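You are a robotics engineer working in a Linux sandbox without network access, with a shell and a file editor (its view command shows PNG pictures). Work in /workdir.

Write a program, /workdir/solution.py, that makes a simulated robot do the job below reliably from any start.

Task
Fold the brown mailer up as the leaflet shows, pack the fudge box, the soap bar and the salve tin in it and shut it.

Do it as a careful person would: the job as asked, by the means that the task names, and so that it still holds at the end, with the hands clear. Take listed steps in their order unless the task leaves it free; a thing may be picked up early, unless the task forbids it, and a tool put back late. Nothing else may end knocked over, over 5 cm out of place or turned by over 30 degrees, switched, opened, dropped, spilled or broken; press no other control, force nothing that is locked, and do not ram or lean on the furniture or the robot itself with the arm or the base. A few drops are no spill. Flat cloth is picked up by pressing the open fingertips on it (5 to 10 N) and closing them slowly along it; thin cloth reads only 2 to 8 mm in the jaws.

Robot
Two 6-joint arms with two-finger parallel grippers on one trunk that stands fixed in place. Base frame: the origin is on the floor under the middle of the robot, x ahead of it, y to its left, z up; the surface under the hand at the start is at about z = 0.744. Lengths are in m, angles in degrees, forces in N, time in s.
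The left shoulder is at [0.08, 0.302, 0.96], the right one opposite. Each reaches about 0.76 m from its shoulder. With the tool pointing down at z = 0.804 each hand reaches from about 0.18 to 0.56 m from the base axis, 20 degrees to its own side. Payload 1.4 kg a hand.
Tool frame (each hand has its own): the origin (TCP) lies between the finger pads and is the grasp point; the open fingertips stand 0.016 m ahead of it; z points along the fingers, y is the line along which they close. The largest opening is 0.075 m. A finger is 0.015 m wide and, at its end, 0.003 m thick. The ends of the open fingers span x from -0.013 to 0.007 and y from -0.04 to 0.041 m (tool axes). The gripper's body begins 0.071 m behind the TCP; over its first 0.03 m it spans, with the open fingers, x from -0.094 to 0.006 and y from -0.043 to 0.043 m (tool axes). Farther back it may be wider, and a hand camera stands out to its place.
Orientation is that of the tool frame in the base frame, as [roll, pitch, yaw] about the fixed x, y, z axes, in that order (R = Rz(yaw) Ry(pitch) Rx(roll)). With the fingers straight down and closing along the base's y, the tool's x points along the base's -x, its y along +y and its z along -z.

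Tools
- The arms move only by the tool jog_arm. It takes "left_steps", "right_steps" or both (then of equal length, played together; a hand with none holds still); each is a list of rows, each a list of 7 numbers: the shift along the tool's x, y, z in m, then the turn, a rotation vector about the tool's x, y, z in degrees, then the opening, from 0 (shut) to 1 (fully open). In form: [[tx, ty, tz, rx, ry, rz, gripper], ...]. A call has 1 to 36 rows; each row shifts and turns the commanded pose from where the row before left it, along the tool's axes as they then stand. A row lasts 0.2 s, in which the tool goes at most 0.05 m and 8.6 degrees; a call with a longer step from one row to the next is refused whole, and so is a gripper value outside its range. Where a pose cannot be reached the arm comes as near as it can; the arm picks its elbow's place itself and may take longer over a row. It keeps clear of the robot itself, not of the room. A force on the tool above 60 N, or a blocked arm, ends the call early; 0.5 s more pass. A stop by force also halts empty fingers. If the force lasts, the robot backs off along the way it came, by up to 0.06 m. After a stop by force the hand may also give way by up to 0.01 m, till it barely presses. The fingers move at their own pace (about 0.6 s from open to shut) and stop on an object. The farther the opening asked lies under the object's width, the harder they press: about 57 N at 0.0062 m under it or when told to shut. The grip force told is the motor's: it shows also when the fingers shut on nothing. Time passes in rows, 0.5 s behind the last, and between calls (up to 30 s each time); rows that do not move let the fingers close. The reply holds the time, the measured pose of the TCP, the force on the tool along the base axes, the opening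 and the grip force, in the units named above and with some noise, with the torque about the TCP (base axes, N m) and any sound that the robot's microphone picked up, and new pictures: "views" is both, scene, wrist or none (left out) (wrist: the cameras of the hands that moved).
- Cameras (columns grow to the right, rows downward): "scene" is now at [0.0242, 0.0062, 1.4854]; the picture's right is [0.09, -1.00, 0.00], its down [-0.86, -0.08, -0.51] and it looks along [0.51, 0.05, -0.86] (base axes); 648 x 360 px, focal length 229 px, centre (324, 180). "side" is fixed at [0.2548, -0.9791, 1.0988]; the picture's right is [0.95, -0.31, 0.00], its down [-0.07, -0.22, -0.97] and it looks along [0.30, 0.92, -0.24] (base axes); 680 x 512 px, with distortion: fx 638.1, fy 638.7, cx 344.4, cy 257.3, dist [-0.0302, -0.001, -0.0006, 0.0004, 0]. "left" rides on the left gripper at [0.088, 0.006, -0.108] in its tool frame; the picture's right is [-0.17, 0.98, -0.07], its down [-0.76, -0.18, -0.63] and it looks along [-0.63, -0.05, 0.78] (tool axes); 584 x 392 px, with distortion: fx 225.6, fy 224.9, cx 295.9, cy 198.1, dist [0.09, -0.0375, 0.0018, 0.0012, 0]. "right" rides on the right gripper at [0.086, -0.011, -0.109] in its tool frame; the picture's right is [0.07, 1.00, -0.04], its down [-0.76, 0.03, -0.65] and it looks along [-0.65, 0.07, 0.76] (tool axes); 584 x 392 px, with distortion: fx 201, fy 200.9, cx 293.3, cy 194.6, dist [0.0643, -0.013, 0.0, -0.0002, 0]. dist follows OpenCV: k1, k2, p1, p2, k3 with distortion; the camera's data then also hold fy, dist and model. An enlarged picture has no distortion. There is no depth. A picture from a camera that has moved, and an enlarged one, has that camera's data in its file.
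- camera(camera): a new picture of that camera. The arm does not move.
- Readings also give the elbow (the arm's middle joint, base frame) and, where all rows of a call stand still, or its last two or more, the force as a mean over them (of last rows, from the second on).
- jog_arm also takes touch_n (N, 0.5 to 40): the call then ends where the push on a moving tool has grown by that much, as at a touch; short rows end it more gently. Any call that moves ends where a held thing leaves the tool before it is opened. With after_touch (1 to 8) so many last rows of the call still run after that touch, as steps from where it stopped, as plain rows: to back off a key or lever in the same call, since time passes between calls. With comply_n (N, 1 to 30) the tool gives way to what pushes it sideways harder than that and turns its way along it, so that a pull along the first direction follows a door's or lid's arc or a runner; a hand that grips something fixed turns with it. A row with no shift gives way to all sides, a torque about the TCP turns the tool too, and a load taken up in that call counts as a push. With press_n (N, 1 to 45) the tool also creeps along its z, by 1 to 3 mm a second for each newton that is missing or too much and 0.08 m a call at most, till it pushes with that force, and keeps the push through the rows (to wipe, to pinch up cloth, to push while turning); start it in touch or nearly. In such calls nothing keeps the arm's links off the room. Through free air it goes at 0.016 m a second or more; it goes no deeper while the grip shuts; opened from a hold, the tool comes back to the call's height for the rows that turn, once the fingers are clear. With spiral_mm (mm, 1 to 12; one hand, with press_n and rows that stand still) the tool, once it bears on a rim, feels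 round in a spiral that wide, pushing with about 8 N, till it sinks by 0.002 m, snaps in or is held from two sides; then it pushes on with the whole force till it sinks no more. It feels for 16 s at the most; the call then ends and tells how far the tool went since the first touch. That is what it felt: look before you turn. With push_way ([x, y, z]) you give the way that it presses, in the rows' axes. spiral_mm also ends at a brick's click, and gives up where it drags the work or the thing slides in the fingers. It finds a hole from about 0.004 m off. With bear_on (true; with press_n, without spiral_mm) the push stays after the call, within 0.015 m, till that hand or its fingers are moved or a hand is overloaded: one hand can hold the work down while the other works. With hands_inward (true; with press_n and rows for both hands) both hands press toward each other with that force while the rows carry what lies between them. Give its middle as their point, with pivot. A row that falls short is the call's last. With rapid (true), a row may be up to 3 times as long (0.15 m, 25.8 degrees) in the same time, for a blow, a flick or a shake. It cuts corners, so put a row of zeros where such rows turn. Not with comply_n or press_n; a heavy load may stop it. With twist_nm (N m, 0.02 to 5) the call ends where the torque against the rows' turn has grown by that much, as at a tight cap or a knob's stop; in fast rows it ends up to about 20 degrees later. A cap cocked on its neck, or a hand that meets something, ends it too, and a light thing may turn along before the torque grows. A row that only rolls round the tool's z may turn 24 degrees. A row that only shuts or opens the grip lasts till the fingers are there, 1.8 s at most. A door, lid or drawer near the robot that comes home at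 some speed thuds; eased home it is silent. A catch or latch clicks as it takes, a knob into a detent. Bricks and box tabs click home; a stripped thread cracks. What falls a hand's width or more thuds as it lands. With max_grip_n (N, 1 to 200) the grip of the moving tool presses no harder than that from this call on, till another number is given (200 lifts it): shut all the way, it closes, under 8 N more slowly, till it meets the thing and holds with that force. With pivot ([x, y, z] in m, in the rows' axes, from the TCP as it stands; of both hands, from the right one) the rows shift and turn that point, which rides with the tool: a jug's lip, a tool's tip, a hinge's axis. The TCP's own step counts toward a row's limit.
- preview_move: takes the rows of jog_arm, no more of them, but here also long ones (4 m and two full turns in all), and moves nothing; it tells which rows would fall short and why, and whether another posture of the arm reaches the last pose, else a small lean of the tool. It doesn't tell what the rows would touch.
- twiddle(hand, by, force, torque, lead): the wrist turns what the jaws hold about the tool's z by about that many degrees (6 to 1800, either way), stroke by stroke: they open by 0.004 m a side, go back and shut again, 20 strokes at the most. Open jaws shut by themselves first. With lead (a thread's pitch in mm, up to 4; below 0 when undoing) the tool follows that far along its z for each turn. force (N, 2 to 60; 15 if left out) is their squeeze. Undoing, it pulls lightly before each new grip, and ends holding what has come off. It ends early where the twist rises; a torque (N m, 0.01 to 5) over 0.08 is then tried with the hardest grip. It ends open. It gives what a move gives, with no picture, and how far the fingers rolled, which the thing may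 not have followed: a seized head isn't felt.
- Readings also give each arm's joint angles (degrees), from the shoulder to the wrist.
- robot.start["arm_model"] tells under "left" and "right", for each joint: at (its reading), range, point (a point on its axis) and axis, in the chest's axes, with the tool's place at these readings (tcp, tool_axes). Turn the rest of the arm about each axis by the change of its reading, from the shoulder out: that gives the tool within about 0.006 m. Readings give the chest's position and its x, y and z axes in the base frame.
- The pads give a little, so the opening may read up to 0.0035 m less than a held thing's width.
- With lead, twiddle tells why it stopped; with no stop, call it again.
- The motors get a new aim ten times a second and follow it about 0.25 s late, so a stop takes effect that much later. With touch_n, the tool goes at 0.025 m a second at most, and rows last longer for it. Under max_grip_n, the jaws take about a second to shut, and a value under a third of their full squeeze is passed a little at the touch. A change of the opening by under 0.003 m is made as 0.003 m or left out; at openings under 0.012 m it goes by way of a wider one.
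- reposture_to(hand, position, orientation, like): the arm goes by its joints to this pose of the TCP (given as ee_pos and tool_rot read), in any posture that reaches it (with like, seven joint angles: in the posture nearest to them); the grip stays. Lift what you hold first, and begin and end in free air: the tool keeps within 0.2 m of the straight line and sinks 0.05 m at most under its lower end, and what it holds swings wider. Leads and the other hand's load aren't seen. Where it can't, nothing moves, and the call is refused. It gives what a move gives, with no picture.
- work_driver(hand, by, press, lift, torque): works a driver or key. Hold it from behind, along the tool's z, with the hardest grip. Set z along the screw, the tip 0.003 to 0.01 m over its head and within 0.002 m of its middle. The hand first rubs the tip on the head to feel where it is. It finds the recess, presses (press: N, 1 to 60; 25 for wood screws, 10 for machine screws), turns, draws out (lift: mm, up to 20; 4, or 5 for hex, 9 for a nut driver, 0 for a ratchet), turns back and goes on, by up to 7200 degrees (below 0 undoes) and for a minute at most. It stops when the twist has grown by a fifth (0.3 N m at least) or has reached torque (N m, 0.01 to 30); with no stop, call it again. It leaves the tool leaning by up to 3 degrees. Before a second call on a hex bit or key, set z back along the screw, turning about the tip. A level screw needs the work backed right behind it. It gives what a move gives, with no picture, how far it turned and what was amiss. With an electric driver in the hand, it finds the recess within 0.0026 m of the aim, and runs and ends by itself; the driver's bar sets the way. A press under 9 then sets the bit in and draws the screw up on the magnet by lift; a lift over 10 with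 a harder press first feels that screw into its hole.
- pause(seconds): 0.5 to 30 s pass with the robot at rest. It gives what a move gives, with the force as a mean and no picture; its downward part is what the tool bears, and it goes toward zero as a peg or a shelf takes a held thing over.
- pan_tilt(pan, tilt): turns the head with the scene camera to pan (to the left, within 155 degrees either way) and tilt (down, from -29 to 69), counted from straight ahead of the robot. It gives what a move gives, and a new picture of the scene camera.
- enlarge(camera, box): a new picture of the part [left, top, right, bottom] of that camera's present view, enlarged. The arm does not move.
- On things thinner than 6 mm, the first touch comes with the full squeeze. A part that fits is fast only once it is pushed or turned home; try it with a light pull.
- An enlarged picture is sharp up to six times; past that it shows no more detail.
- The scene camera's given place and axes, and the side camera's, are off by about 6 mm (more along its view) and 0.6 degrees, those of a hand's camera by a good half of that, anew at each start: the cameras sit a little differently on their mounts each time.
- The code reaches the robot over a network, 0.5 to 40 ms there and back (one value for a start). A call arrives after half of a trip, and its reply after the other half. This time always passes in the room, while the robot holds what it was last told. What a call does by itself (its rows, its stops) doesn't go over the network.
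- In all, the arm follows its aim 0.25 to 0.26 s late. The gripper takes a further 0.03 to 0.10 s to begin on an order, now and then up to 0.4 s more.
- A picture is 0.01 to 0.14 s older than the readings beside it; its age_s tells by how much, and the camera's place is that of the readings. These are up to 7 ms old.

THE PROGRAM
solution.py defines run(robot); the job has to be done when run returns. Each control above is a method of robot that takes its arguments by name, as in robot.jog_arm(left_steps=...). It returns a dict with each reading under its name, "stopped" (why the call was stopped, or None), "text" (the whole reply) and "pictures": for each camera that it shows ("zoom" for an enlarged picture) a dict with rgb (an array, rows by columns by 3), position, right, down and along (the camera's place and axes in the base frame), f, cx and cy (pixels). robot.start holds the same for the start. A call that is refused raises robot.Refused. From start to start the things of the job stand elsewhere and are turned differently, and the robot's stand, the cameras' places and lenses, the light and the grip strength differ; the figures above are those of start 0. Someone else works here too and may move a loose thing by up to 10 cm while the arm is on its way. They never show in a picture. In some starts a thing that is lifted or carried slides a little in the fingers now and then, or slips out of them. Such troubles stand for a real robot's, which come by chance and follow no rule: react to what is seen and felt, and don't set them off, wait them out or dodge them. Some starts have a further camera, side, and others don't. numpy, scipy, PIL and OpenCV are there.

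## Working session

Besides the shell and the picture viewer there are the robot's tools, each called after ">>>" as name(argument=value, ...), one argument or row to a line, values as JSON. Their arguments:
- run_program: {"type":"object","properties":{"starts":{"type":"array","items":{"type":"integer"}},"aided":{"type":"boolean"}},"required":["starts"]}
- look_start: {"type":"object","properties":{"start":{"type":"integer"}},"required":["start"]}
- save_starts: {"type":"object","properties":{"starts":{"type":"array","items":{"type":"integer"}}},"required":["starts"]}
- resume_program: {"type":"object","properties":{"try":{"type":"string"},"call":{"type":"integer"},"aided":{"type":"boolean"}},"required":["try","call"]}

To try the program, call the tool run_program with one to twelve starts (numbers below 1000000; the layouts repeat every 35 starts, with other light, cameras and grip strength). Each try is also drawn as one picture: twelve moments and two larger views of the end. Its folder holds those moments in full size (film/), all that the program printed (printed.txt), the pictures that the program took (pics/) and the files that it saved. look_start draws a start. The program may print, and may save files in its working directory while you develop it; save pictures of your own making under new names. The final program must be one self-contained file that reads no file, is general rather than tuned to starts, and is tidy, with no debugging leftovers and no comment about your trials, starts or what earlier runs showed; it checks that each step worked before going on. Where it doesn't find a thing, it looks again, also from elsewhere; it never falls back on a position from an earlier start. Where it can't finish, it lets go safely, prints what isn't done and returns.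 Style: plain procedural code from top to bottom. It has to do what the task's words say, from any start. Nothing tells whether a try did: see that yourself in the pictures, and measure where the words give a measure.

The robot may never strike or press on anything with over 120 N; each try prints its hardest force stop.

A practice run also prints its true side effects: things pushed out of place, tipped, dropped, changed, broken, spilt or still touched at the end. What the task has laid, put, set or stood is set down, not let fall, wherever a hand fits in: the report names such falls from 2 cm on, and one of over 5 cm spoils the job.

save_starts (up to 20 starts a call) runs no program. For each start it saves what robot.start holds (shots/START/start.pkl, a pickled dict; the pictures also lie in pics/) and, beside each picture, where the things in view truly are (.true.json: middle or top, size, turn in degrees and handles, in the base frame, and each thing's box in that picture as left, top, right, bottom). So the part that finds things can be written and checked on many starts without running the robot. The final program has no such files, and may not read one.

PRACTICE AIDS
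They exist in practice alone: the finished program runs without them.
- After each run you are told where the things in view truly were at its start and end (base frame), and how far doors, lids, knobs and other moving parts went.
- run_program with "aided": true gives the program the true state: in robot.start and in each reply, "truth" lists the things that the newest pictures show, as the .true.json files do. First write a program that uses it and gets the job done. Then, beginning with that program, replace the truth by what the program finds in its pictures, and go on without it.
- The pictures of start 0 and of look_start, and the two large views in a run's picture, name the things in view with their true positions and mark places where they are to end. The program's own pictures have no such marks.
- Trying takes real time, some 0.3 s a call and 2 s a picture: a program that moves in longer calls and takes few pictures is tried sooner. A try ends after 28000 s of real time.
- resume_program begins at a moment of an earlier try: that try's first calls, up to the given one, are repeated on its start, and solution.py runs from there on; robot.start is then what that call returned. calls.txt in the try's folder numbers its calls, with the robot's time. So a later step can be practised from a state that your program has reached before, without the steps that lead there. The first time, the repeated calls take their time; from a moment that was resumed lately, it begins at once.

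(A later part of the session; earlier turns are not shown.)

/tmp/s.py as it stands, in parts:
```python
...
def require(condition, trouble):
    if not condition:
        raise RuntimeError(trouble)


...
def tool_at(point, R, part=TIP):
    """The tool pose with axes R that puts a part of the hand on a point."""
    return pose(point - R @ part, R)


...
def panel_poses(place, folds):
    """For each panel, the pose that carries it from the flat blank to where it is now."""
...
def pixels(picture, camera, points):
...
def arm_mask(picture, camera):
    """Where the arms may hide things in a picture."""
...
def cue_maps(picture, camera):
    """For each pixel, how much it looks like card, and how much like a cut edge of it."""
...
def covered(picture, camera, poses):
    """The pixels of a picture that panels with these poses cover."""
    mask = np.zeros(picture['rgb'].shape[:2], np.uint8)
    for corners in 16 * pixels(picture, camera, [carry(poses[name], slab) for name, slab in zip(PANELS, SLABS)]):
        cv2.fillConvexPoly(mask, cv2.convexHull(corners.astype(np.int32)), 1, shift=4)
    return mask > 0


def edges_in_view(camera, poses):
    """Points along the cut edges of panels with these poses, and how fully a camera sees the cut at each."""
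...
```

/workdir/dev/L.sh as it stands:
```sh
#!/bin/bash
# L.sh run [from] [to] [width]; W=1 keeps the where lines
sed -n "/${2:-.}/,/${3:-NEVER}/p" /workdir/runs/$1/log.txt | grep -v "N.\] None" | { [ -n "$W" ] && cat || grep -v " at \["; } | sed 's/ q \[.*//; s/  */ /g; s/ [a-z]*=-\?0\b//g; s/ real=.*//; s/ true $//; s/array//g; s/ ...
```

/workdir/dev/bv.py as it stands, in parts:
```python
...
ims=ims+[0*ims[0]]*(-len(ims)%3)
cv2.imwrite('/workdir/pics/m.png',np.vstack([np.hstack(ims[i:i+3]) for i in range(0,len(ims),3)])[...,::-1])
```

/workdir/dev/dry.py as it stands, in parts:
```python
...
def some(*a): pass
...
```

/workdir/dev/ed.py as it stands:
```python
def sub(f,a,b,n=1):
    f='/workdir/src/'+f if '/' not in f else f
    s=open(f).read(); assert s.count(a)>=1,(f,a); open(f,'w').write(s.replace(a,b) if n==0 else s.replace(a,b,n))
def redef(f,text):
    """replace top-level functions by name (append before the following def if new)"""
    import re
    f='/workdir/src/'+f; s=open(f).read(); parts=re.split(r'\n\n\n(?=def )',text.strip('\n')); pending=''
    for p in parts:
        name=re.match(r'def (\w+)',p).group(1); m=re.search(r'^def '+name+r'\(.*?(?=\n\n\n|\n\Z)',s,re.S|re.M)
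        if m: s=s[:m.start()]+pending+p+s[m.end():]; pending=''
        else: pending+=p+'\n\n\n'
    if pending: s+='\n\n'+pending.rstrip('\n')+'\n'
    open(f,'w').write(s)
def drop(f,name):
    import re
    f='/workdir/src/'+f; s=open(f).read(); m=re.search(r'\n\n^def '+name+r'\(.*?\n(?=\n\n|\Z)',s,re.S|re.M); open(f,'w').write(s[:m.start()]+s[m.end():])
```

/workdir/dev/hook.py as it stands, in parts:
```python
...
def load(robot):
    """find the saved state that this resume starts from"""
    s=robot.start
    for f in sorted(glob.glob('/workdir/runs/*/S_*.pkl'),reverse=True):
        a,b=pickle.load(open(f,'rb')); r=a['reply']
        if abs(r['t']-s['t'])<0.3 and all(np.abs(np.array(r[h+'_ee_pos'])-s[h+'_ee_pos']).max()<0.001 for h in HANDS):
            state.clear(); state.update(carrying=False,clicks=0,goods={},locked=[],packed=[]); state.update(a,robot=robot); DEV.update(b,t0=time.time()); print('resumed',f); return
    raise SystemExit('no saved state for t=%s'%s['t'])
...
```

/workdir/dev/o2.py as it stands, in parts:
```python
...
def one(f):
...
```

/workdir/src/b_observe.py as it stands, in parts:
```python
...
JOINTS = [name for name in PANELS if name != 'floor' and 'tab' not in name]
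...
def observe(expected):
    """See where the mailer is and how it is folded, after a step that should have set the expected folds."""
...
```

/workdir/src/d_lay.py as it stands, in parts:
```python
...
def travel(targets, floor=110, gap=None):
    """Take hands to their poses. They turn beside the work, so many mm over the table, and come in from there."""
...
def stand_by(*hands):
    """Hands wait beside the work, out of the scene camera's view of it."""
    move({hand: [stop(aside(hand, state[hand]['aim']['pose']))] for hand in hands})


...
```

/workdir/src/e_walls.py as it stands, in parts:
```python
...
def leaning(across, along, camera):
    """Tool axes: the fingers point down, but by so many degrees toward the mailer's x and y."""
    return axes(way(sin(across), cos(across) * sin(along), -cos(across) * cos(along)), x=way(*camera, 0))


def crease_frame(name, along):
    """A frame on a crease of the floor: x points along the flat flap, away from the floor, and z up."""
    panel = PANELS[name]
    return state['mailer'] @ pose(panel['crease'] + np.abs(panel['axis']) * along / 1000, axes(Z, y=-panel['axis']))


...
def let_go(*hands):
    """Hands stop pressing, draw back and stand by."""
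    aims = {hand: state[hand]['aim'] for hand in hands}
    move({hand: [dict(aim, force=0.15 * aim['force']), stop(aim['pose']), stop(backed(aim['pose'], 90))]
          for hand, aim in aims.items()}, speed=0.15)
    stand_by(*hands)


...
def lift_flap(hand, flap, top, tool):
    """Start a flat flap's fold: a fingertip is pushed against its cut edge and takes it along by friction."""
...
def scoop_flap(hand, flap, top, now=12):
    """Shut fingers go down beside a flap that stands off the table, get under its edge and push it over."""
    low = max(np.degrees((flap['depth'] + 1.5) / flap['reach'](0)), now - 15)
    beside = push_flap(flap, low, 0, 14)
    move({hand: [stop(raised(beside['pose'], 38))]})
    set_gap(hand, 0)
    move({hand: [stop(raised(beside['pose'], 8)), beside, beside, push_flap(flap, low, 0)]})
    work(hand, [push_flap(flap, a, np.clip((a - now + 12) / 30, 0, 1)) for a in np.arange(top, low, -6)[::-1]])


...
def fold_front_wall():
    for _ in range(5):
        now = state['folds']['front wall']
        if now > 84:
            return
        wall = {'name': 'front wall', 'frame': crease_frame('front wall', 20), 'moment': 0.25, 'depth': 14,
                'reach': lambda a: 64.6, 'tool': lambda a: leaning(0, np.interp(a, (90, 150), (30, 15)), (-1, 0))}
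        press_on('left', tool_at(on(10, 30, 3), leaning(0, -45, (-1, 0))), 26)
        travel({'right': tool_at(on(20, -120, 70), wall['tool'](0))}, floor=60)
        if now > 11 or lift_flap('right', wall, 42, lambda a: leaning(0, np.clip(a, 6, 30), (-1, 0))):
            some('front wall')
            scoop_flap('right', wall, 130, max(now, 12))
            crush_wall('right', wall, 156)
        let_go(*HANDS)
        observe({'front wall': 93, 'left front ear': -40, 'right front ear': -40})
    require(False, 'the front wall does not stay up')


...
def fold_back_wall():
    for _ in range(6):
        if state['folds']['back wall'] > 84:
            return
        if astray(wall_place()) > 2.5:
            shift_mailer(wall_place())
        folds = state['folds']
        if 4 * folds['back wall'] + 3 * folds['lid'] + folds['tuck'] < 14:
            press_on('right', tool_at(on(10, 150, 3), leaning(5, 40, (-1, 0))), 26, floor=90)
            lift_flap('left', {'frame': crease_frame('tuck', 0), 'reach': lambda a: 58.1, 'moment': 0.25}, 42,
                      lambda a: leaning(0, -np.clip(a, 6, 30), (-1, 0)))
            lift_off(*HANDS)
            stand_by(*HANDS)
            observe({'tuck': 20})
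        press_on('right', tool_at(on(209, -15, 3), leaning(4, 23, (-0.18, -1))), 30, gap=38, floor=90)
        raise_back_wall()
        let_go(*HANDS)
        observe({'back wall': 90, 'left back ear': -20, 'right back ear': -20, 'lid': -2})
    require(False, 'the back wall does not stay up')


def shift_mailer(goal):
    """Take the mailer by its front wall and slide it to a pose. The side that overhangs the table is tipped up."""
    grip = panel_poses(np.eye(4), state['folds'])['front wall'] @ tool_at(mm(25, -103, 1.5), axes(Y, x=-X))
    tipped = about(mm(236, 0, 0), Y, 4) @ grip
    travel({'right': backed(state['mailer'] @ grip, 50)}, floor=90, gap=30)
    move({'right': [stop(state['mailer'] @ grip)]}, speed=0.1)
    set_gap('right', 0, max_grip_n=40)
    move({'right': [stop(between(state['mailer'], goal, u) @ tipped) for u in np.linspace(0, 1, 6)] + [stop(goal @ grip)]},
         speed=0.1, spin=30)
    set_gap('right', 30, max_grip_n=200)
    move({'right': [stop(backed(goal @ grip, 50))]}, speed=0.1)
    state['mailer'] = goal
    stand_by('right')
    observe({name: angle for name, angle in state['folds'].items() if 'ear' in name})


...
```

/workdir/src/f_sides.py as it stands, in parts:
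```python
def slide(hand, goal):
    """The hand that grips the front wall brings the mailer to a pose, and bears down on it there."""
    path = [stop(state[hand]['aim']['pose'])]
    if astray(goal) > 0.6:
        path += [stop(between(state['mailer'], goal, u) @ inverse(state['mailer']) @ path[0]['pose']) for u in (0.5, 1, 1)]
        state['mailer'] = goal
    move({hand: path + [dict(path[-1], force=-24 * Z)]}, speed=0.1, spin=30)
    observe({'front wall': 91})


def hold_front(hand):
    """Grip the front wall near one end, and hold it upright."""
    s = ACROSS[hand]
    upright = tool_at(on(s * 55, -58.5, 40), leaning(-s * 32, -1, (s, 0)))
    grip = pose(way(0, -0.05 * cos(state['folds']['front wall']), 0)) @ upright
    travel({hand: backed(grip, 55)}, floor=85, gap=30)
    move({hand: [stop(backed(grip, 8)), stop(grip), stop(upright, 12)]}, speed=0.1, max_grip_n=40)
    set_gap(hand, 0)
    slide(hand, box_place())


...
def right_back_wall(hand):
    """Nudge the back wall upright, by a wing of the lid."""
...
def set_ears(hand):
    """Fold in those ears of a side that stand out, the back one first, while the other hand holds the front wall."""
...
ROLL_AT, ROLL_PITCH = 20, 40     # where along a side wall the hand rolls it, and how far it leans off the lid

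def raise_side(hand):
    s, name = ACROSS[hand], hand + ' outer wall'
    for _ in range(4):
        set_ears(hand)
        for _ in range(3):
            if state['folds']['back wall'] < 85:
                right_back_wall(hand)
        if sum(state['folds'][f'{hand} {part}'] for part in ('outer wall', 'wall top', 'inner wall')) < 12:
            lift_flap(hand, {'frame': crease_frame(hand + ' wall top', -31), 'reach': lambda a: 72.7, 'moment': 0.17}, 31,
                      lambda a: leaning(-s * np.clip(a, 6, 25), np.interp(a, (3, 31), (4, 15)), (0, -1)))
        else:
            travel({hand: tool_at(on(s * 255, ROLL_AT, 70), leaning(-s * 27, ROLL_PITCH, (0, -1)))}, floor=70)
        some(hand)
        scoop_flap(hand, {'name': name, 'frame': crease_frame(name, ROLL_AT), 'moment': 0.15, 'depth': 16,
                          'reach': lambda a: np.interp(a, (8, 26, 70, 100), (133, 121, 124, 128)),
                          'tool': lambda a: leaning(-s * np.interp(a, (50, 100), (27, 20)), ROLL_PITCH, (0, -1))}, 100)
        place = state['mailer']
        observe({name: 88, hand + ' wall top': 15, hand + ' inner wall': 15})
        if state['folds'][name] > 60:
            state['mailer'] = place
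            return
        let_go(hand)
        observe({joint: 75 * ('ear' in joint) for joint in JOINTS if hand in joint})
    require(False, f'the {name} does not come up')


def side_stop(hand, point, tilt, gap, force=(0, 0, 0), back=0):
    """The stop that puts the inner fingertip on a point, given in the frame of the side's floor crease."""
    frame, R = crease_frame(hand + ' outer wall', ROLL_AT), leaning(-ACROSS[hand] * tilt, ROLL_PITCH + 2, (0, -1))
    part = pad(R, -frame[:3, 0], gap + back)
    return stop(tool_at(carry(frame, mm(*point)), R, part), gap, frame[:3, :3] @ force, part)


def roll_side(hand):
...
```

```bash
cd /workdir && dev/L.sh 141_start78 2>&1 | cut -c1-330 | grep -v "^     \|set_ears\|^slide\|^release"
```

```text
 fw=13
 fw=104
front_wall 136 t=200 moved 0,0,0.0 fw=58 lfe=-2 | err 0.0,-0.4,0.0
 fw=59
 fw=158 lfe=-71 rfe=-71
front_wall 162 t=234 moved -0,-1,0.0 fw=94 lfe=-40 rfe=-40 | err -0.3,-0.7,-0.0
SAVED front at call 164 t=236
back_wall 175 t=257 moved -0,0,0.0 t=15 | err -0.7,-0.8,-0.1
 l=-20 t=14 bw=159 lbe=-69 rbe=-69 fw=95 lfe=-40 rfe=-40
back_wall 198 t=294 moved -1,-1,0.0 bw=93 l=-4 lbe=-36 rbe=8 | err -1.5,-0.8,-0.0
SAVED back at call 200 t=296
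shift_mailer 209 t=309 moved 2,3,0.0 bw=89 t=17 lfe=-40 lbe=-37 rfe=-42 rbe=-36 | err 0.2,-0.7,-0.1
 bw=82 rbe=152 fw=91
 bw=82 fw=92 rfe=85
 bw=80 lbe=153 fw=92
 bw=80 fw=92 lfe=164
SAVED ears at call 287 t=425
right_back_wall 299 t=441 moved 0,0,0.0 bw=90 | err 1.9,-0.4,0.0 true lfe=95 rfe=49
 lbe=88 lwt=3 liw=9 lfe=95
raise_side 313 t=461 moved 0,0,0.0 low=89 lwt=17 liw=18 | err 1.2,-0.5,0.3 true lfe=95 lwt=11 liw=23 rfe=49
317 -4,41 lag -8,5 g21 90 65 114 | 321 -6,22 lag -1,-1 g9 90 68 112 | 323 NOTE ['heard: click, click'] None
325 -3,11 lag -0,-1 g10 90 89 91 | release 333 t=484 moved -0,0,-0.5 | err 0.5,-0.7,-0.1 true rfe=49
 lbe=90 low=90 lwt=90 liw=89 lfe=90
 rbe=88 rwt=15 rfe=49 riw=3
raise_side 356 t=513 moved -0,0,-0.8 row=2 rwt=20 riw=11 | err -0.0,-1.0,-0.7 true rfe=49
raise_side 361 t=517 moved 0,0,0.0 rfe=52 rbe=88 row=2 rwt=20 riw=12 | err -0.3,-1.0,-0.4 true riw=2
 bw=90 lwt=90 fw=91 rwt=28 rfe=166
 rbe=88 rwt=28 rfe=97 riw=3
raise_side 381 t=543 moved -0,0,0.5 row=4 rwt=20 riw=13 | err -0.4,-0.5,0.0 true t=16 rwt=28
raise_side 386 t=546 moved 0,0,0.0 rfe=96 rbe=87 row=6 rwt=19 riw=13 rw=3 | err -1.1,-0.6,0.3 true riw=2
 rbe=88 row=7 rwt=28 rfe=97 riw=2
raise_side 396 t=555 moved -1,0,0.0 row=8 rwt=17 riw=14 | err -1.9,-0.5,-0.0 true rwt=29
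raise_side 401 t=559 moved 2,0,0.0 rfe=96 rbe=87 row=8 rwt=19 riw=14 rw=2 | err -0.6,-0.6,0.3 true rwt=29 riw=2
 rbe=88 row=10 rwt=29 rfe=97 riw=2
raise_side 411 t=568 moved -1,0,0.0 row=9 rwt=18 riw=14 | err -1.4,-0.5,-0.0 true rwt=29
raise_side 416 t=571 moved 1,0,0.0 rfe=96 rbe=87 row=10 rwt=20 riw=14 rw=2 | err -0.6,-0.6,0.3 true rwt=29 riw=2
FAILED box 417 t=571 RuntimeError('the right outer wall does not come up') ['sides:166', 'raise_side:100']
Trouble in rolling the side walls over them: the right outer wall does not come up
run 426 t=582 moved -1,-1,-0.8 fw=90 bw=90 l=-7 t=19 lfe=90 lbe=90 low=90 lwt=90 liw=90 lw=1 rfe=97 rbe=88 row=10 rwt=20 riw=14 rw=1 | err -0.4,0.1,-89.8
 rbe=88 row=11 rwt=29 rfe=97 riw=2
raise_side 443 t=605 moved 0,-1,0.3 row=10 rwt=20 riw=14 | err 0.1,-0.6,-0.2 true rwt=29
raise_side 448 t=609 moved 0,0,0.0 rfe=97 rbe=88 row=12 rwt=19 riw=15 rw=2 | err -0.5,-0.6,0.1 true riw=2
 rbe=88 row=12 rwt=29 rfe=97 riw=2
raise_side 458 t=618 moved 0,0,0.0 row=12 rwt=20 riw=15 | err 0.1,-0.7,-0.2 true rwt=30
raise_side 463 t=621 moved 0,0,0.0 rfe=97 rbe=88 row=12 rwt=20 riw=15 rw=2 | err -0.5,-0.7,0.1 true riw=2
 rbe=88 row=14 rwt=30 rfe=97 riw=2
raise_side 473 t=631 moved 0,0,-0.3 row=14 rwt=18 riw=16 | err 0.1,-0.6,-0.4 true rwt=30 riw=2
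raise_side 478 t=634 moved 0,0,-0.0 rfe=96 rbe=88 row=15 rwt=18 riw=16 rw=1 | err -0.5,-0.7,-0.1 true riw=2
 rbe=88 row=14 rwt=30 rfe=97 riw=2
raise_side 488 t=644 moved 0,0,-0.0 row=15 rwt=19 riw=16 | err 0.1,-0.6,-0.4 true rwt=30 riw=2
raise_side 493 t=647 moved 0,0,0.3 rfe=96 rbe=88 row=15 rwt=18 riw=16 rw=2 | err -0.5,-0.7,0.1 true riw=2
FAILED box 494 t=647 RuntimeError('the right outer wall does not come up') ['sides:166', 'raise_side:100']
Trouble in rolling the side walls over them: the right outer wall does not come up
run 503 t=658 moved -1,-1,0.0 fw=90 bw=90 l=-7 t=20 lfe=90 lbe=90 low=90 lwt=90 liw=90 lw=4 rfe=98 rbe=88 row=15 rwt=20 riw=16 | err -0.4,0.1,-89.5
 rbe=88 row=15 rwt=30 rfe=97 riw=2
raise_side 520 t=682 moved -1,-1,0.0 row=13 rwt=17 riw=17 | err -0.2,-0.6,-0.4 true rwt=30 riw=2
raise_side 525 t=685 moved 0,1,0.0 rfe=96 rbe=88 row=13 rwt=16 riw=17 rw=1 | err -0.7,-0.3,-0.2 true rwt=30 riw=2
 rbe=88 row=13 rwt=30 rfe=97 riw=2
raise_side 535 t=694 moved -1,0,0.0 row=13 rwt=18 riw=16 | err -1.0,-0.1,-0.4 true rwt=30
raise_side 540 t=698 moved 1,0,0.0 rfe=96 rbe=88 row=13 rwt=20 riw=15 rw=1 | err -0.6,-0.3,-0.2 true rwt=30 riw=2
 rbe=88 row=14 rwt=30 rfe=97 riw=2
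raise_side 550 t=707 moved 0,0,0.0 row=13 rwt=21 riw=16 | err -0.0,-0.2,-0.4 true rwt=30 riw=2
raise_side 555 t=710 moved 0,0,0.0 rfe=96 rbe=88 row=14 rwt=20 riw=16 rw=1 | err -0.6,-0.4,-0.2 true rwt=30 riw=2
 rbe=88 row=15 rwt=30 rfe=97 riw=2
raise_side 565 t=720 moved -1,0,0.0 row=14 rwt=19 riw=16 | err -0.7,-0.2,-0.4 true rwt=31 riw=2
raise_side 570 t=723 moved 1,0,0.0 rfe=93 rbe=85 row=15 rwt=19 riw=16 rw=1 | err -0.8,-0.4,-0.1 true rfe=97 rwt=31 riw=2
FAILED box 571 t=723 RuntimeError('the right outer wall does not come up') ['sides:166', 'raise_side:100']
Trouble in rolling the side walls over them: the right outer wall does not come up
Not done: rolling the side walls over them, packing the goods, folding the lid's wings, shutting the lid.
```

```bash
cd /workdir && grep -a "set_ears\| right at\| left at" runs/141_start78/log.txt | head -14 | cut -c1-170; cat src/b_observe.py
```

```text
97 55 84 right at [ 24.8 -63.2  59.7] err [ 4.8 33.8  5.9] F [0.6 0.5 1. ] gap 74.9 q [ 22.  26. 117.  14.  60.  38.]
101 55 37 right at [  19.3 -107.1   40.5] err [ -0.7 -10.1 -13.3] F [ 0.  10.1 -1.9] gap 75.0 q [ 20.  27. 118.  20.  67.  35.]
170 55 38 left at [ -1.3 280.4  36.4] err [ -1.3   7.6 -12. ] F [  0.7 -11.3  -3.2] gap 75.0 q [  1.  49.  82.  57.  62. -14.]
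set_ears 230 t=340 moved 0,0,0.0 bw=81 rbe=89 | err -0.2,-0.9,0.2 true liw=0 rwt=0
set_ears 244 t=364 moved -1,1,0.2 bw=81 rfe=87 | err -0.3,-0.9,0.1 true liw=0 rwt=0
set_ears 268 t=397 moved 0,0,0.0 bw=80 lbe=88 | err 1.7,-0.4,0.0 true liw=-0 rfe=49
set_ears 278 t=417 moved 0,0,0.0 bw=80 lfe=109 | err 1.7,-0.3,-0.1 true liw=-0 rfe=49
304 42 41 left at [-215.7  -36.2   49.1] err [ 2.4 -5.2 -0.2] F [ 5.3 -2.  -2. ] gap 75.0 q [  7.  19. 127.  17.  66.  14.]
347 42 51 right at [199.1 -38.7  48. ] err [-19.   -7.7  -1.2] F [-1.9 -1.8  1.5] gap 74.7 q [  8.  16. 131.  15.  62.  15.]
set_ears 371 t=534 moved -1,3,1.5 bw=90 rfe=98 | err -0.6,-0.5,-0.3 true rwt=28 riw=3


# ---------------------------------------------------------------- seeing how far the mailer is folded

JOINTS = [name for name in PANELS if name != 'floor' and 'tab' not in name]
OUTLINES = np.array([np.resize(panel['outline'], (10, 3)) for panel in PANELS.values()])
OUTWARD = np.array([np.resize(unit(np.cross(np.roll(panel['outline'], -1, 0) - panel['outline'], Z)), (10, 3))
                    for panel in PANELS.values()])
SLABS = np.concatenate([OUTLINES - 0.001 * Z, OUTLINES + 0.001 * Z], 1)
OWNERS = np.array([list(PANELS).index(name) for name in EDGE_OWNERS])


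def arm_mask(picture, camera):
    """Where the arms may hide things in a picture."""
    mask = np.zeros(picture['rgb'].shape[:2], np.uint8)
    for hand in HANDS:
        frames = [state[hand]['base'] @ T for T in links(hand, true_angles(hand, tool_pose(hand)))]
        elbow, knuckle, wrist = (T[:3, 3] for T in frames[2:5])
        body, lens, *tips = carry(frames[-1], np.r_[mm((-44, 0, -75), (95, 0, -115)), TIP + np.outer((-0.5, 0.5), Y) * opening(hand)])
        for a, b, radii in ((elbow, knuckle, (70, 58)), (knuckle, wrist, (58, 58)), (wrist, body, (55, 68)),
                            (knuckle, carry(frames[3], mm(70, 0, -74)), (45, 48)), (body, lens, (20, 25)),
                            (body, tips[0], (55, 12)), (body, tips[1], (55, 12))):
            for point, radius in zip(np.linspace(a, b, 9), np.linspace(*radii, 9) / 1000):
                depth = carry(inverse(camera), point)[2]
                if depth > 0.2:
                    cv2.circle(mask, [int(v) for v in pixels(picture, camera, point)], int(picture['f'] * radius / depth), 1, -1)
    return mask > 0


def before_table(picture, camera):
    """The pixels that have the table behind them, and not the floor or the leaflet, which are brown too."""
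    rows, columns = np.indices(picture['rgb'].shape[:2])
    rays = np.stack([columns - picture['cx'], rows - picture['cy'], 0 * rows + picture['f']], -1) @ camera[:3, :3].T
    points = camera[:3, 3] + rays * (camera[2, 3] - state['table']) / np.maximum(-rays[..., 2:], 1)
    return (look_up('inside', points) > 0) & (look_up('room', points) > 0)


def cue_maps(picture, camera):
    """For each pixel, how much it looks like card, and how much like a cut edge of it."""
    rgb, hidden = balanced(picture['rgb']), arm_mask(picture, camera)
    card = np.clip((warmth(cv2.GaussianBlur(rgb, (0, 0), 0.8)) - 0.1) / 0.08, -1, 1)
    card = np.clip(2 * cv2.GaussianBlur(card, (0, 0), 1.8) + 0.55, -1, 1)
    card = np.where(card > 0, card * before_table(picture, camera), card * ~hidden * np.clip(rgb.max(2) / 20, 0, 1))
    light = np.log(rgb[..., 0] + 12)
    rough = cv2.GaussianBlur(np.abs(cv2.GaussianBlur(light, (0, 0), 0.7) - cv2.GaussianBlur(light, (0, 0), 2)), (0, 0), 1.5)
    beside_arm = cv2.dilate((hidden & (cv2.blur(card, (5, 5)) < 0.2)).astype(np.uint8), np.ones((13, 13))) > 0
    return card, np.where(beside_arm, 0, np.tanh(rough / 0.12) - 0.45).astype(np.float32)


def covered(picture, camera, poses):
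    """The pixels of a picture that panels with these poses cover."""
    mask = np.zeros(picture['rgb'].shape[:2], np.uint8)
    for corners in 16 * pixels(picture, camera, [carry(poses[name], slab) for name, slab in zip(PANELS, SLABS)]):
        cv2.fillConvexPoly(mask, cv2.convexHull(corners.astype(np.int32)), 1, shift=4)
    return mask > 0


def edges_in_view(camera, poses):
    """Points along the cut edges of panels with these poses, and how fully a camera sees the cut at each."""
    stack = np.array([poses[name] for name in PANELS])
    R, origins, lens = stack[:, :3, :3], stack[:, None, :3, 3], camera[:3, 3]
    points = (R[OWNERS] @ EDGE_POINTS[..., None])[..., 0] + origins[OWNERS, 0]
    facing = ((R[OWNERS] @ EDGE_OUTWARD[..., None])[..., 0] * unit(lens - points)).sum(1)
    points, facing = points[facing > 0], facing[facing > 0]
    start, end = (points - origins) @ R - CARD / 2 * Z, (lens - origins) @ R - CARD / 2 * Z
    share = start[..., 2:] / (start[..., 2:] - end[..., 2:])
    beyond = (start + share * (end - start)) @ OUTWARD.transpose(0, 2, 1) - (OUTLINES * OUTWARD).sum(2)[:, None]
    hidden = ((share[..., 0] > 0.002) & (beyond < 0.001).all(2)).any(0)
    return points, np.minimum(2 * facing, 1) * ~hidden


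def climb(score, values, moves, steps):
    """Step along the moves for as long as that raises the score, in ever smaller steps."""
    best = score(values)
    for step in steps:
        before = -np.inf
        while best > before + 5:
            before = best
            for change in (sign * step * move for move in moves if move.any() for sign in (1, -1)):
                while (tried := score(values + change)) > best:
                    best, values = tried, values + change
    return values


def fit_mailer(picture, camera, expected, locked):
    """The pose and the folds that best cover the card in a picture and meet its cut edges, and how well they do."""
    card, cut = cue_maps(picture, camera)
    old = np.array([0, 0, 0] + [state['folds'][name] for name in JOINTS])
    hoped = np.array([0, 0, 0] + [expected.get(name, state['folds'][name]) for name in JOINTS])
    firmness = np.array([1, 1, 2] + [(1.5 if name in expected else 6) * (5 if name == 'lid' else 1) for name in JOINTS])
    moves = {name: move * (name not in locked) for name, move in zip(['x', 'y', 'yaw'] + JOINTS, np.eye(len(old)))}

    def shape(v):
        return state['mailer'] @ pose(mm(v[0], v[1], 0), turn(Z, v[2] / 2)), dict(zip(JOINTS, v[3:]))

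    def score(v):
        poses = panel_poses(*shape(v))
        points, shown = edges_in_view(camera, poses)
        edges = cv2.remap(cut, pixels(picture, camera, points)[None].astype(np.float32), None, cv2.INTER_LINEAR)[0]
        under_table = sum(min(0, angle) for name, angle in zip(JOINTS, v[3:]) if PANELS[name]['parent'] == 'floor')
        return card[covered(picture, camera, poses)].sum() + 12 * edges @ shown + 50 * under_table - firmness @ np.hypot(v - hoped, 2)

    values = max((climb(score, v, list(moves.values())[:3], (32, 12, 4, 1.5)) for v in (old, hoped)), key=score)
    for name in [name for name in moves if name in expected and moves[name].any()] * 2:
        move = moves[name]
        low, high = sorted((old @ move, hoped @ move))
        angles = np.arange(-52 if 'ear' in name else low - 20, high + 21, 4)
        values = max([values] + [values + move * (a - values @ move) for a in angles], key=score)
    paired = [moves['back wall'] - 1.5 * moves['lid'] + 0.5 * moves['tuck'], moves['lid'] - 2 * moves['tuck'],
              moves['y'] + 0.4 * moves['back wall'] - moves['front wall']]
    place, folds = shape(climb(score, values, list(moves.values()) + paired, (8, 4, 2, 1, 0.5)))
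    return place, folds, np.mean(card[covered(picture, camera, panel_poses(place, folds))] > -0.5)


def seek_mailer(picture, camera, folds):
    """The rough pose of a mailer that has been moved far, by sliding its shape over a picture at every turn."""
    card, found = cue_maps(picture, camera)[0], []
    middle = pixels(picture, camera, on(0, 0, 0)).astype(int)
    spots = table_grid(CELL)[(distance_to(on(0, 0, 0)) < 0.25) & (state['inside'] > 0)]
    for yaw in range(-90, 91, 6):
        place = state['mailer'] @ pose(axes=turn(Z, yaw))
        shape = covered(picture, camera, panel_poses(place, folds)).astype(np.float32)
        fits = cv2.filter2D(card, -1, shape, anchor=middle.tolist(), borderType=cv2.BORDER_CONSTANT)
        fits = cv2.remap(fits, pixels(picture, camera, spots)[None].astype(np.float32), None, cv2.INTER_LINEAR)[0]
        found.append((fits.max(), pose(spots[fits.argmax()], place[:3, :3])))
    return max(found, key=lambda entry: entry[0])[1]


def observe(expected):
    """See where the mailer is and how it is folded, after a step that should have set the expected folds."""
    before = state['mailer']
    for attempt in range(4):
        scene = scene_picture()
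        if attempt == 2:
            state['mailer'] = before
            state['mailer'] = seek_mailer(*scene, {**state['folds'], **expected})
        if attempt == 3:
            expected = {**state['folds'], **expected}
        place, folds, match = fit_mailer(*close_up(on(0, 30, 60), 0.22), expected, state['locked'])
        jumped, state['mailer'] = astray(place) > 3, place
        if match > (0.93 if attempt == 3 else 0.96) and not jumped:
            state['folds'] = folds
            return
    state['mailer'] = before
    require(False, 'the mailer is not as it should be')
```

```bash
cd /workdir && ls runs/141_start78/V_*set_ears*; cat dev/o2.py | head -40
```

```text
runs/141_start78/V_231_set_ears.pkl
runs/141_start78/V_245_set_ears.pkl
runs/141_start78/V_269_set_ears.pkl
runs/141_start78/V_279_set_ears.pkl
runs/141_start78/V_372_set_ears.pkl
import glob,pickle,cv2,numpy as np,sys,time,os
os.environ['OMP_NUM_THREADS']='1'; cv2.setNumThreads(1)
for f in sorted(glob.glob('/workdir/src/*.py')): exec(compile(open(f).read(),f,'exec'))
from multiprocessing import Pool
ab=lambda k:''.join(w[0] for w in k.split())
def draw(d,place,folds,col,im):
    P=panel_poses(place,folds)
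    for n,p in PANELS.items(): cv2.polylines(im,[((pixels(d['pic'],d['cam'],carry(P[n],p['outline']))*2+0.5)*16).astype(np.int32)],True,col,1,cv2.LINE_AA,4)
def one(f):
    d=pickle.load(open(f,'rb')); state.clear(); state.update(pickle.load(open(sorted(glob.glob(os.path.dirname(f)+'/S_*'))[0],'rb'))[0]); state.update(d['state']); state['mailer']=d['prior'][0]; state['folds']={**dict.fromkeys(PANELS,0.),**d['prior'][1]}
    P=float(os.environ.get('P',0)); rg=np.random.default_rng(len(f)+int(f.split('V_')[1][:3])); a=rg.uniform(0,360); state['mailer']=state['mailer']@pose(mm(P*cos(a),P*sin(a),0),turn(Z,rg.uniform(-1,1)*P/5))
    t=time.time(); r=fit_mailer(d['pic'],d['cam'],d['expected'],state.get('locked',[])); place,folds=r[:2]; t=time.time()-t
    D=inverse(d['mailer'])@place; e={'x':D[0,3]*1000,'y':D[1,3]*1000,'yaw':heading(D[:,0]),**{n:folds[n]-d['folds'][n] for n in JOINTS if n in d['seen']}}
    im=d['pic']['rgb'].copy(); m=arm_mask(d['pic'],d['cam']); im[m]=im[m]*0.7+(0,0,70); im=cv2.resize(im,None,fx=2,fy=2); draw(d,d['mailer'],d['folds'],(0,255,0),im); draw(d,place,folds,(255,0,0),im)
    cv2.putText(im,f[5:],(130,20),0,0.6,(255,255,0)); cv2.imwrite('/tmp/o_'+f[5:].replace('/','_')[:-4]+'.png',im[:,120:-120,::-1])
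    lim=lambda n:{'x':1.5,'y':1.5,'yaw':0.6,'back wall':2,'front wall':3,'lid':2.5,'tuck':4}.get(n,6)
    bad=' '.join(f"{ab(n) if n in PANELS else n}{v:+.1f}"+(f"({d['folds'][n]:.0f})" if n in PANELS else '') for n,v in e.items() if abs(v)>lim(n)*float(os.environ.get('L',1)))
    return f,t,e,bad,r[2:]
if __name__=='__main__':
    fs=sorted(sum([glob.glob('runs/%s.pkl'%a) for a in sys.argv[1:]],[]))
    R=Pool(2).map(one,fs,1)
    for f,t,e,bad,x in R:
        if bad and not os.environ.get('Q'): print(f[5:-4].replace('_start','.').replace('/V_',' ')[:26],bad,*np.round(x,2))
    print('time',np.mean([r[1] for r in R]), np.round(np.percentile([r[4] for r in R],(0,5,50,100)),2) if R[0][4] else '')
    print(' '.join(f"{ab(n) if n in PANELS else n} {np.median(v):+.1f}±{np.percentile(np.abs(v),90):.1f}" for n in ['x','y','yaw']+JOINTS if (v:=[r[2][n] for r in R if n in r[2]])))
```

```bash
cd /workdir
cat > /tmp/o.py <<'EOF'
import sys; sys.path.insert(0,'dev')
from o2 import *
f='runs/141_start78/V_245_set_ears.pkl'
one(f); d=pickle.load(open(f,'rb'))
card,cut=cue_maps(d['pic'],d['cam'])
for a in range(30,111,5):
    P=panel_poses(d['mailer'],{**d['folds'],'right front ear':a}); pts,sh=edges_in_view(d['cam'],P)
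    e=cv2.remap(cut,pixels(d['pic'],d['cam'],pts)[None].astype(np.float32),None,cv2.INTER_LINEAR)[0]
    print(a,round(card[covered(d['pic'],d['cam'],P)].sum()),round(12*e@sh),end=' | ')
im=cv2.resize(d['pic']['rgb'],None,fx=2,fy=2); m=cv2.resize(arm_mask(d['pic'],d['cam']).astype(np.uint8),None,fx=2,fy=2)
cv2.drawContours(im,cv2.findContours(m,0,1)[0],-1,(0,0,255),1)
cv2.imwrite('pics/m.png',im[200:,250:1150,::-1])
EOF
python3 /tmp/o.py; grep -n "def stand_by" -A 14 src/d_lay.py; grep -n "def aside" -A 12 src/d_lay.py
```

```text
30 40483 570 | 35 40483 570 | 40 40483 571 | 45 40483 572 | 50 40483 574 | 55 40483 576 | 60 40483 577 | 65 40483 577 | 70 40483 582 | 75 40483 590 | 80 40483 611 | 85 40483 652 | 90 40483 648 | 95 40483 653 | 100 40483 644 | 105 40483 631 | 110 40483 610 | 30:def stand_by(*hands):
31-    """Hands wait beside the work, out of the scene camera's view of it."""
32-    move({hand: [stop(aside(hand, state[hand]['aim']['pose']))] for hand in hands})
33-
34-
35-def lift_off(*hands):
36-    """Hands stop pressing, where they have got to, and rise."""
37-    move({hand: [stop(tool_pose(hand)), stop(raised(tool_pose(hand), 95))] for hand in hands}, speed=0.12)
38-
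39-
40-def can_go(hand, T, margin=6):
41-    """Whether the arm gets to a tool pose, and the hand keeps off the leaflet there, which leans back."""
42-    corners = carry(T, HAND_CORNERS)
43-    corners[:, 0] -= 0.3 * (corners[:, 2] - state['table'])
44-    return look_up('room', corners).min() > 0.012 and leeway(hand, T) > margin
14:def aside(hand, T):
15-    """A tool pose, moved out to the hand's own side of the work and turned as the arm turns."""
16-    tip, foot = carry(T, TIP), (0.06, 0.3 * SIDE[hand], 0)
17-    out = np.array([np.clip(tip[0], 0.35, 0.42), SIDE[hand] * max(0.28, SIDE[hand] * tip[1]), tip[2]])
18-    return tool_at(out, turn(Z, heading(out - foot) - heading(tip - foot)) @ T[:3, :3])
19-
20-
21-def travel(targets, floor=110, gap=None):
22-    """Take hands to their poses. They turn beside the work, so many mm over the table, and come in from there."""
23-    paths = {}
24-    for hand, T in targets.items():
25-        start = aside(hand, state[hand]['aim']['pose'])
26-        paths[hand] = [stop(start)] + swing(hand, aside(hand, T), state['table'] + floor / 1000, gap, start) + [stop(T)]
```

View /workdir/pics/m.png

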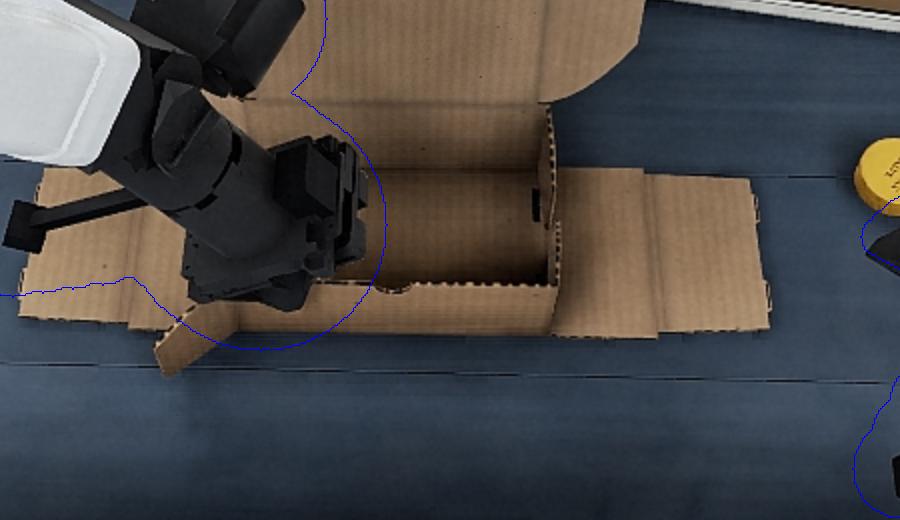

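```bash
cd /workdir && cat > /tmp/e.py <<'EOF'
exec(open('/workdir/dev/ed.py').read())
sub('f_sides.py',"tool_at(on(s * 55, -58.5, 40), leaning(-s * 32, -1, (s, 0)))","tool_at(on(s * 55, -59.5, 40), leaning(-s * 32, 0.7, (s, 0)))")
sub('f_sides.py',"observe({'front wall': 91})","observe({'front wall': 89})")
sub('f_sides.py',"""    stand_by(*HANDS)
    observe({})""","""    stand_by(*HANDS)
    observe(folds_of('ear'))""")
sub('e_walls.py',"observe({name: angle for name, angle in state['folds'].items() if 'ear' in name})","observe(folds_of('ear'))")
redef('b_observe.py','''
def folds_of(*words):
    """The present folds of the panels that have one of the words in their name."""
    return {name: angle for name, angle in state['folds'].items() if any(word in name for word in words)}
''')
redef('f_sides.py','''
def raise_side(hand):
    """Lift a side's edge and scoop it upright: by its edge, or deep under it where it is bent up already."""
    s, name, rolled = ACROSS[hand], hand + ' outer wall', (hand + ' wall top', hand + ' inner wall')
    for _ in range(5):
        set_ears(hand)
        for _ in range(3):
            if state['folds']['back wall'] < 85:
                right_back_wall(hand)
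        now, bent = state['folds'][name], sum(folds_of(*rolled).values())
        track = ((8, 133), (30, 125), (100, 128))
        if bent > 24:
            track = ((now - 1, 145), (now + 8, 88), (now + 20, 86), (100, 92))
        side = {'name': name, 'frame': crease_frame(name, ROLL_AT), 'moment': 0.15, 'depth': 16 * (bent <= 24),
                'reach': lambda a: np.interp(a, *zip(*track)),
                'tool': lambda a: leaning(-s * np.interp(a, (25, 60, 100), (41, 30, 20)),
                                          np.interp(a, (25, 60), (25, ROLL_PITCH)), (0, -1))}
        if now + bent < 12:
            lift_flap(hand, {'frame': crease_frame(hand + ' wall top', -31), 'reach': lambda a: 72.7, 'moment': 0.17}, 32,
                      lambda a: leaning(-s * np.clip(a, 6, 25), np.interp(a, (3, 31), (4, 15)), (0, -1)))
        else:
            travel({hand: tool_at(on(s * 255, ROLL_AT, 70), side['tool'](0))}, floor=70)
        some(hand)
        scoop_flap(hand, side, 100, now + 12)
        place = state['mailer']
        observe({name: 88, **dict.fromkeys(rolled, 15)})
        if state['folds'][name] > 60:
            state['mailer'] = place
            return
        let_go(hand)
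        observe({joint: 75 * ('ear' in joint) for joint in JOINTS if hand in joint})
    require(False, f'the {name} does not come up')
''')
sub('e_walls.py',"low = max(np.degrees((flap['depth'] + 1.5) / flap['reach'](0)), now - 15)","low = max(np.degrees((flap['depth'] + 1.5) / flap['reach'](0)), now - 15, 3)")
EOF
python3 /tmp/e.py; cat dev/dry.py; cat dev/p5.py | head -30
```

```text
# offline checker: runs the program's moves without a robot; logs leeway and clearances
import glob
for _f in sorted(glob.glob('/workdir/src/*.py')): exec(compile(open(_f).read(),_f,'exec'))
from scipy.spatial import cKDTree
np.set_printoptions(precision=3,suppress=True,linewidth=170)
LOG=[]
def _box(x,y,z,d=8):
    g=[np.linspace(a,b,max(2,int((b-a)/d)+1)) for a,b in (x,y,z)]; P=np.stack(np.meshgrid(*g),-1).reshape(-1,3)
    return P[np.any([(P[:,i]==g[i][0])|(P[:,i]==g[i][-1]) for i in range(3)],0)]
_F=[]
for h in (0,3,6,10,14,18,23,28,34,40,47,54,62,67,73):
    lo=np.interp(h,(0,40,62,73),(-9.5,-47,-95,-100)); t=np.interp(h,(0,28,73),(2.3,6.5,27))
    for x in np.linspace(lo,4,max(3,int((4-lo)/5))):
        for y in (0,t/2,t): _F.append((x,y,16-h))
_F=np.array(_F)
_B=np.r_[_box((-94,6),(-48,48),(-87,-57)),_box((-76,-12),(-32,32),(-200,-87),12),_box((76,112),(-22,22),(-135,-92)),_box((6,80),(-8,8),(-125,-110))]
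def cloud(gap): return np.r_[_F+(0,gap/2,0),(_F+(0,gap/2,0))*(1,-1,1),_B]/1000
def arm_cloud(hand,aim):
    fr=links(hand,true_angles(hand,aim['pose'])); return np.array([a[:3,3]*(1-u)+b[:3,3]*u for a,b in ((fr[2],fr[3]),(fr[3],fr[4]),(fr[4],fr[4]@pose(mm(55,0,0)))) for u in np.linspace(0,1,8)])
def panel_clear(P,place,folds,skip=()):
    out={}
    for n,T in panel_poses(place,folds).items():
        if n is None or n in skip: continue
        p=carry(inverse(T),P); c=PANELS[n]['outline']; o=unit(np.cross(np.roll(c,-1,0)-c,Z))
        d=np.maximum((p@o.T-(c*o).sum(1)).max(1),0); out[n]=np.hypot(d,np.maximum(np.abs(p[:,2]-0.0015)-0.0015,0)).min()*1000
    return out
_nr=next_row
def next_row(hand,aim):
    r=_nr(hand,aim); LOG.append((hand,aim,state[hand]['order'],state[OTHER[hand]]['aim'],state['mailer'],dict(state['folds']),state.get('tag'))); return r
def call(name,**kw):
    r={'stopped':None,'text':'','t':0}
    for h in HANDS:
        q=true_angles(h,state[h]['aim']['pose']); T=links(h,q-sag(h,q))[-1]
        r.update({h+'_ee_pos':T[:3,3],h+'_tool_rot':Rotation.from_matrix(T[:3,:3]).as_euler('xyz',True),h+'_opening':state[h]['aim']['gap']/1000})
    state['reply']=r; return r
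def fresh(x,y,yaw,folds={}):
    state.clear(); LOG.clear(); state.update(carrying=False,clicks=0,table=0.744,mailer=pose((x,y,0.744),turn(Z,yaw)),folds=dict(folds))
    for h in HANDS:
        T=tool_at((0.36,0.3*SIDE[h],0.894),axes((0.2,-0.3*SIDE[h],-1),x=-X))
        state[h]={'base':np.eye(4),'zeros':np.zeros(6),'mount':np.eye(4),'lead':np.zeros(6),'order':T,'aim':stop(T,75)}
    call('')
def worst():
    return min((min(leeway(h,a['pose']),leeway(h,o)),h,t,tuple(np.round(true_angles(h,o)).astype(int).tolist())) for h,a,o,_,_,_,t in LOG)
def report(skip={}):
    tags=[]
    for e in LOG:
        if (e[6],e[0]) not in tags: tags.append((e[6],e[0]))
    for t,h in tags:
        E=[e for e in LOG if (e[6],e[0])==(t,h)]; hh=[];tb=[];pc={}
        lw=min((min(leeway(h,e[1]['pose']),leeway(h,e[2])),np.round(true_angles(h,e[2])).astype(int).tolist()) for e in E)
        for _,a,o,b,M,fo,_ in E:
            c=cloud(a['gap']); P=carry(a['pose'],c); Q=carry(b['pose'],cloud(b['gap'])); tq=cKDTree(Q); A=arm_cloud(h,a)
            hh.append(1000*min(tq.query(P)[0].min(),tq.query(A)[0].min()-0.04,cKDTree(arm_cloud(OTHER[h],b)).query(A)[0].min()-0.08)); tb.append(1000*(P[c[:,2]<-0.03,2].min()-0.744))
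            for n,v in panel_clear(P[c[:,2]<0.005],M,{**fo,**a.get('folds',{})},skip.get(t,())).items(): pc[n]=min(v,pc.get(n,999))
            for n,v in panel_clear(A,M,{**fo,**a.get('folds',{})}).items(): pc['ARM '+n]=min(v-40,pc.get('ARM '+n,999))
            tb.append(1000*(A[:,2].min()-0.744)-40)
        print(t,h,len(E),'leeway %.0f'%lw[0],lw[1],'hands %.0f table %.0f'%(min(hh),min(tb)),{n:round(v) for n,v in pc.items() if v<12})
def some(*a): pass
def true_folds(): return dict.fromkeys(PANELS,0)
def where(*a): pass
def eye(*a): pass
def side(*a): pass
def look(*a): pass
def look2(*a): pass
def observe(e): state['folds'].update(e)
_fresh=fresh
def fresh(x,y,yaw,folds={}): _fresh(x,y,yaw,{**dict.fromkeys(PANELS,0.0),**folds})
def tagged(*names):
  for n in names:
    def g(*a,_f=globals()[n],_n=n,**k):
        old=state.get('tag'); state['tag']=state.get('stage','')+_n+(str(a[1]) if _n=='fold_ear' else ''); r=_f(*a,**k); state['tag']=old; return r
    globals()[n]=g
import pickle
exec(open('/workdir/dev/dry.py').read())
a,_=pickle.load(open('runs/109_start28/S_box.pkl','rb'))
tagged('put_in','set_down','draw_in')
def goods(): pass
for n,w in zip(GOODS,(42,45,52)): a['goods'][n]['size']=np.array([0.08,w/1000])
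for name in list(GOODS):
  for h in HANDS:
    fresh(0.41,0,-90,a['folds']); state.update(goods=a["goods"],packed={})
    def pick_up(n,p):
        move({h:[stop(raised(grip_pose(pose((0.42,SIDE[h]*0.43,0.764)),35),40),1000*a['goods'][n]['size'][1]-1)]}); LOG.clear(); return h,0,0
    put_in(name); print(name); report()
for h in HANDS:
    fresh(0.41,0,-90,a['folds']); draw_in(h); report()
```

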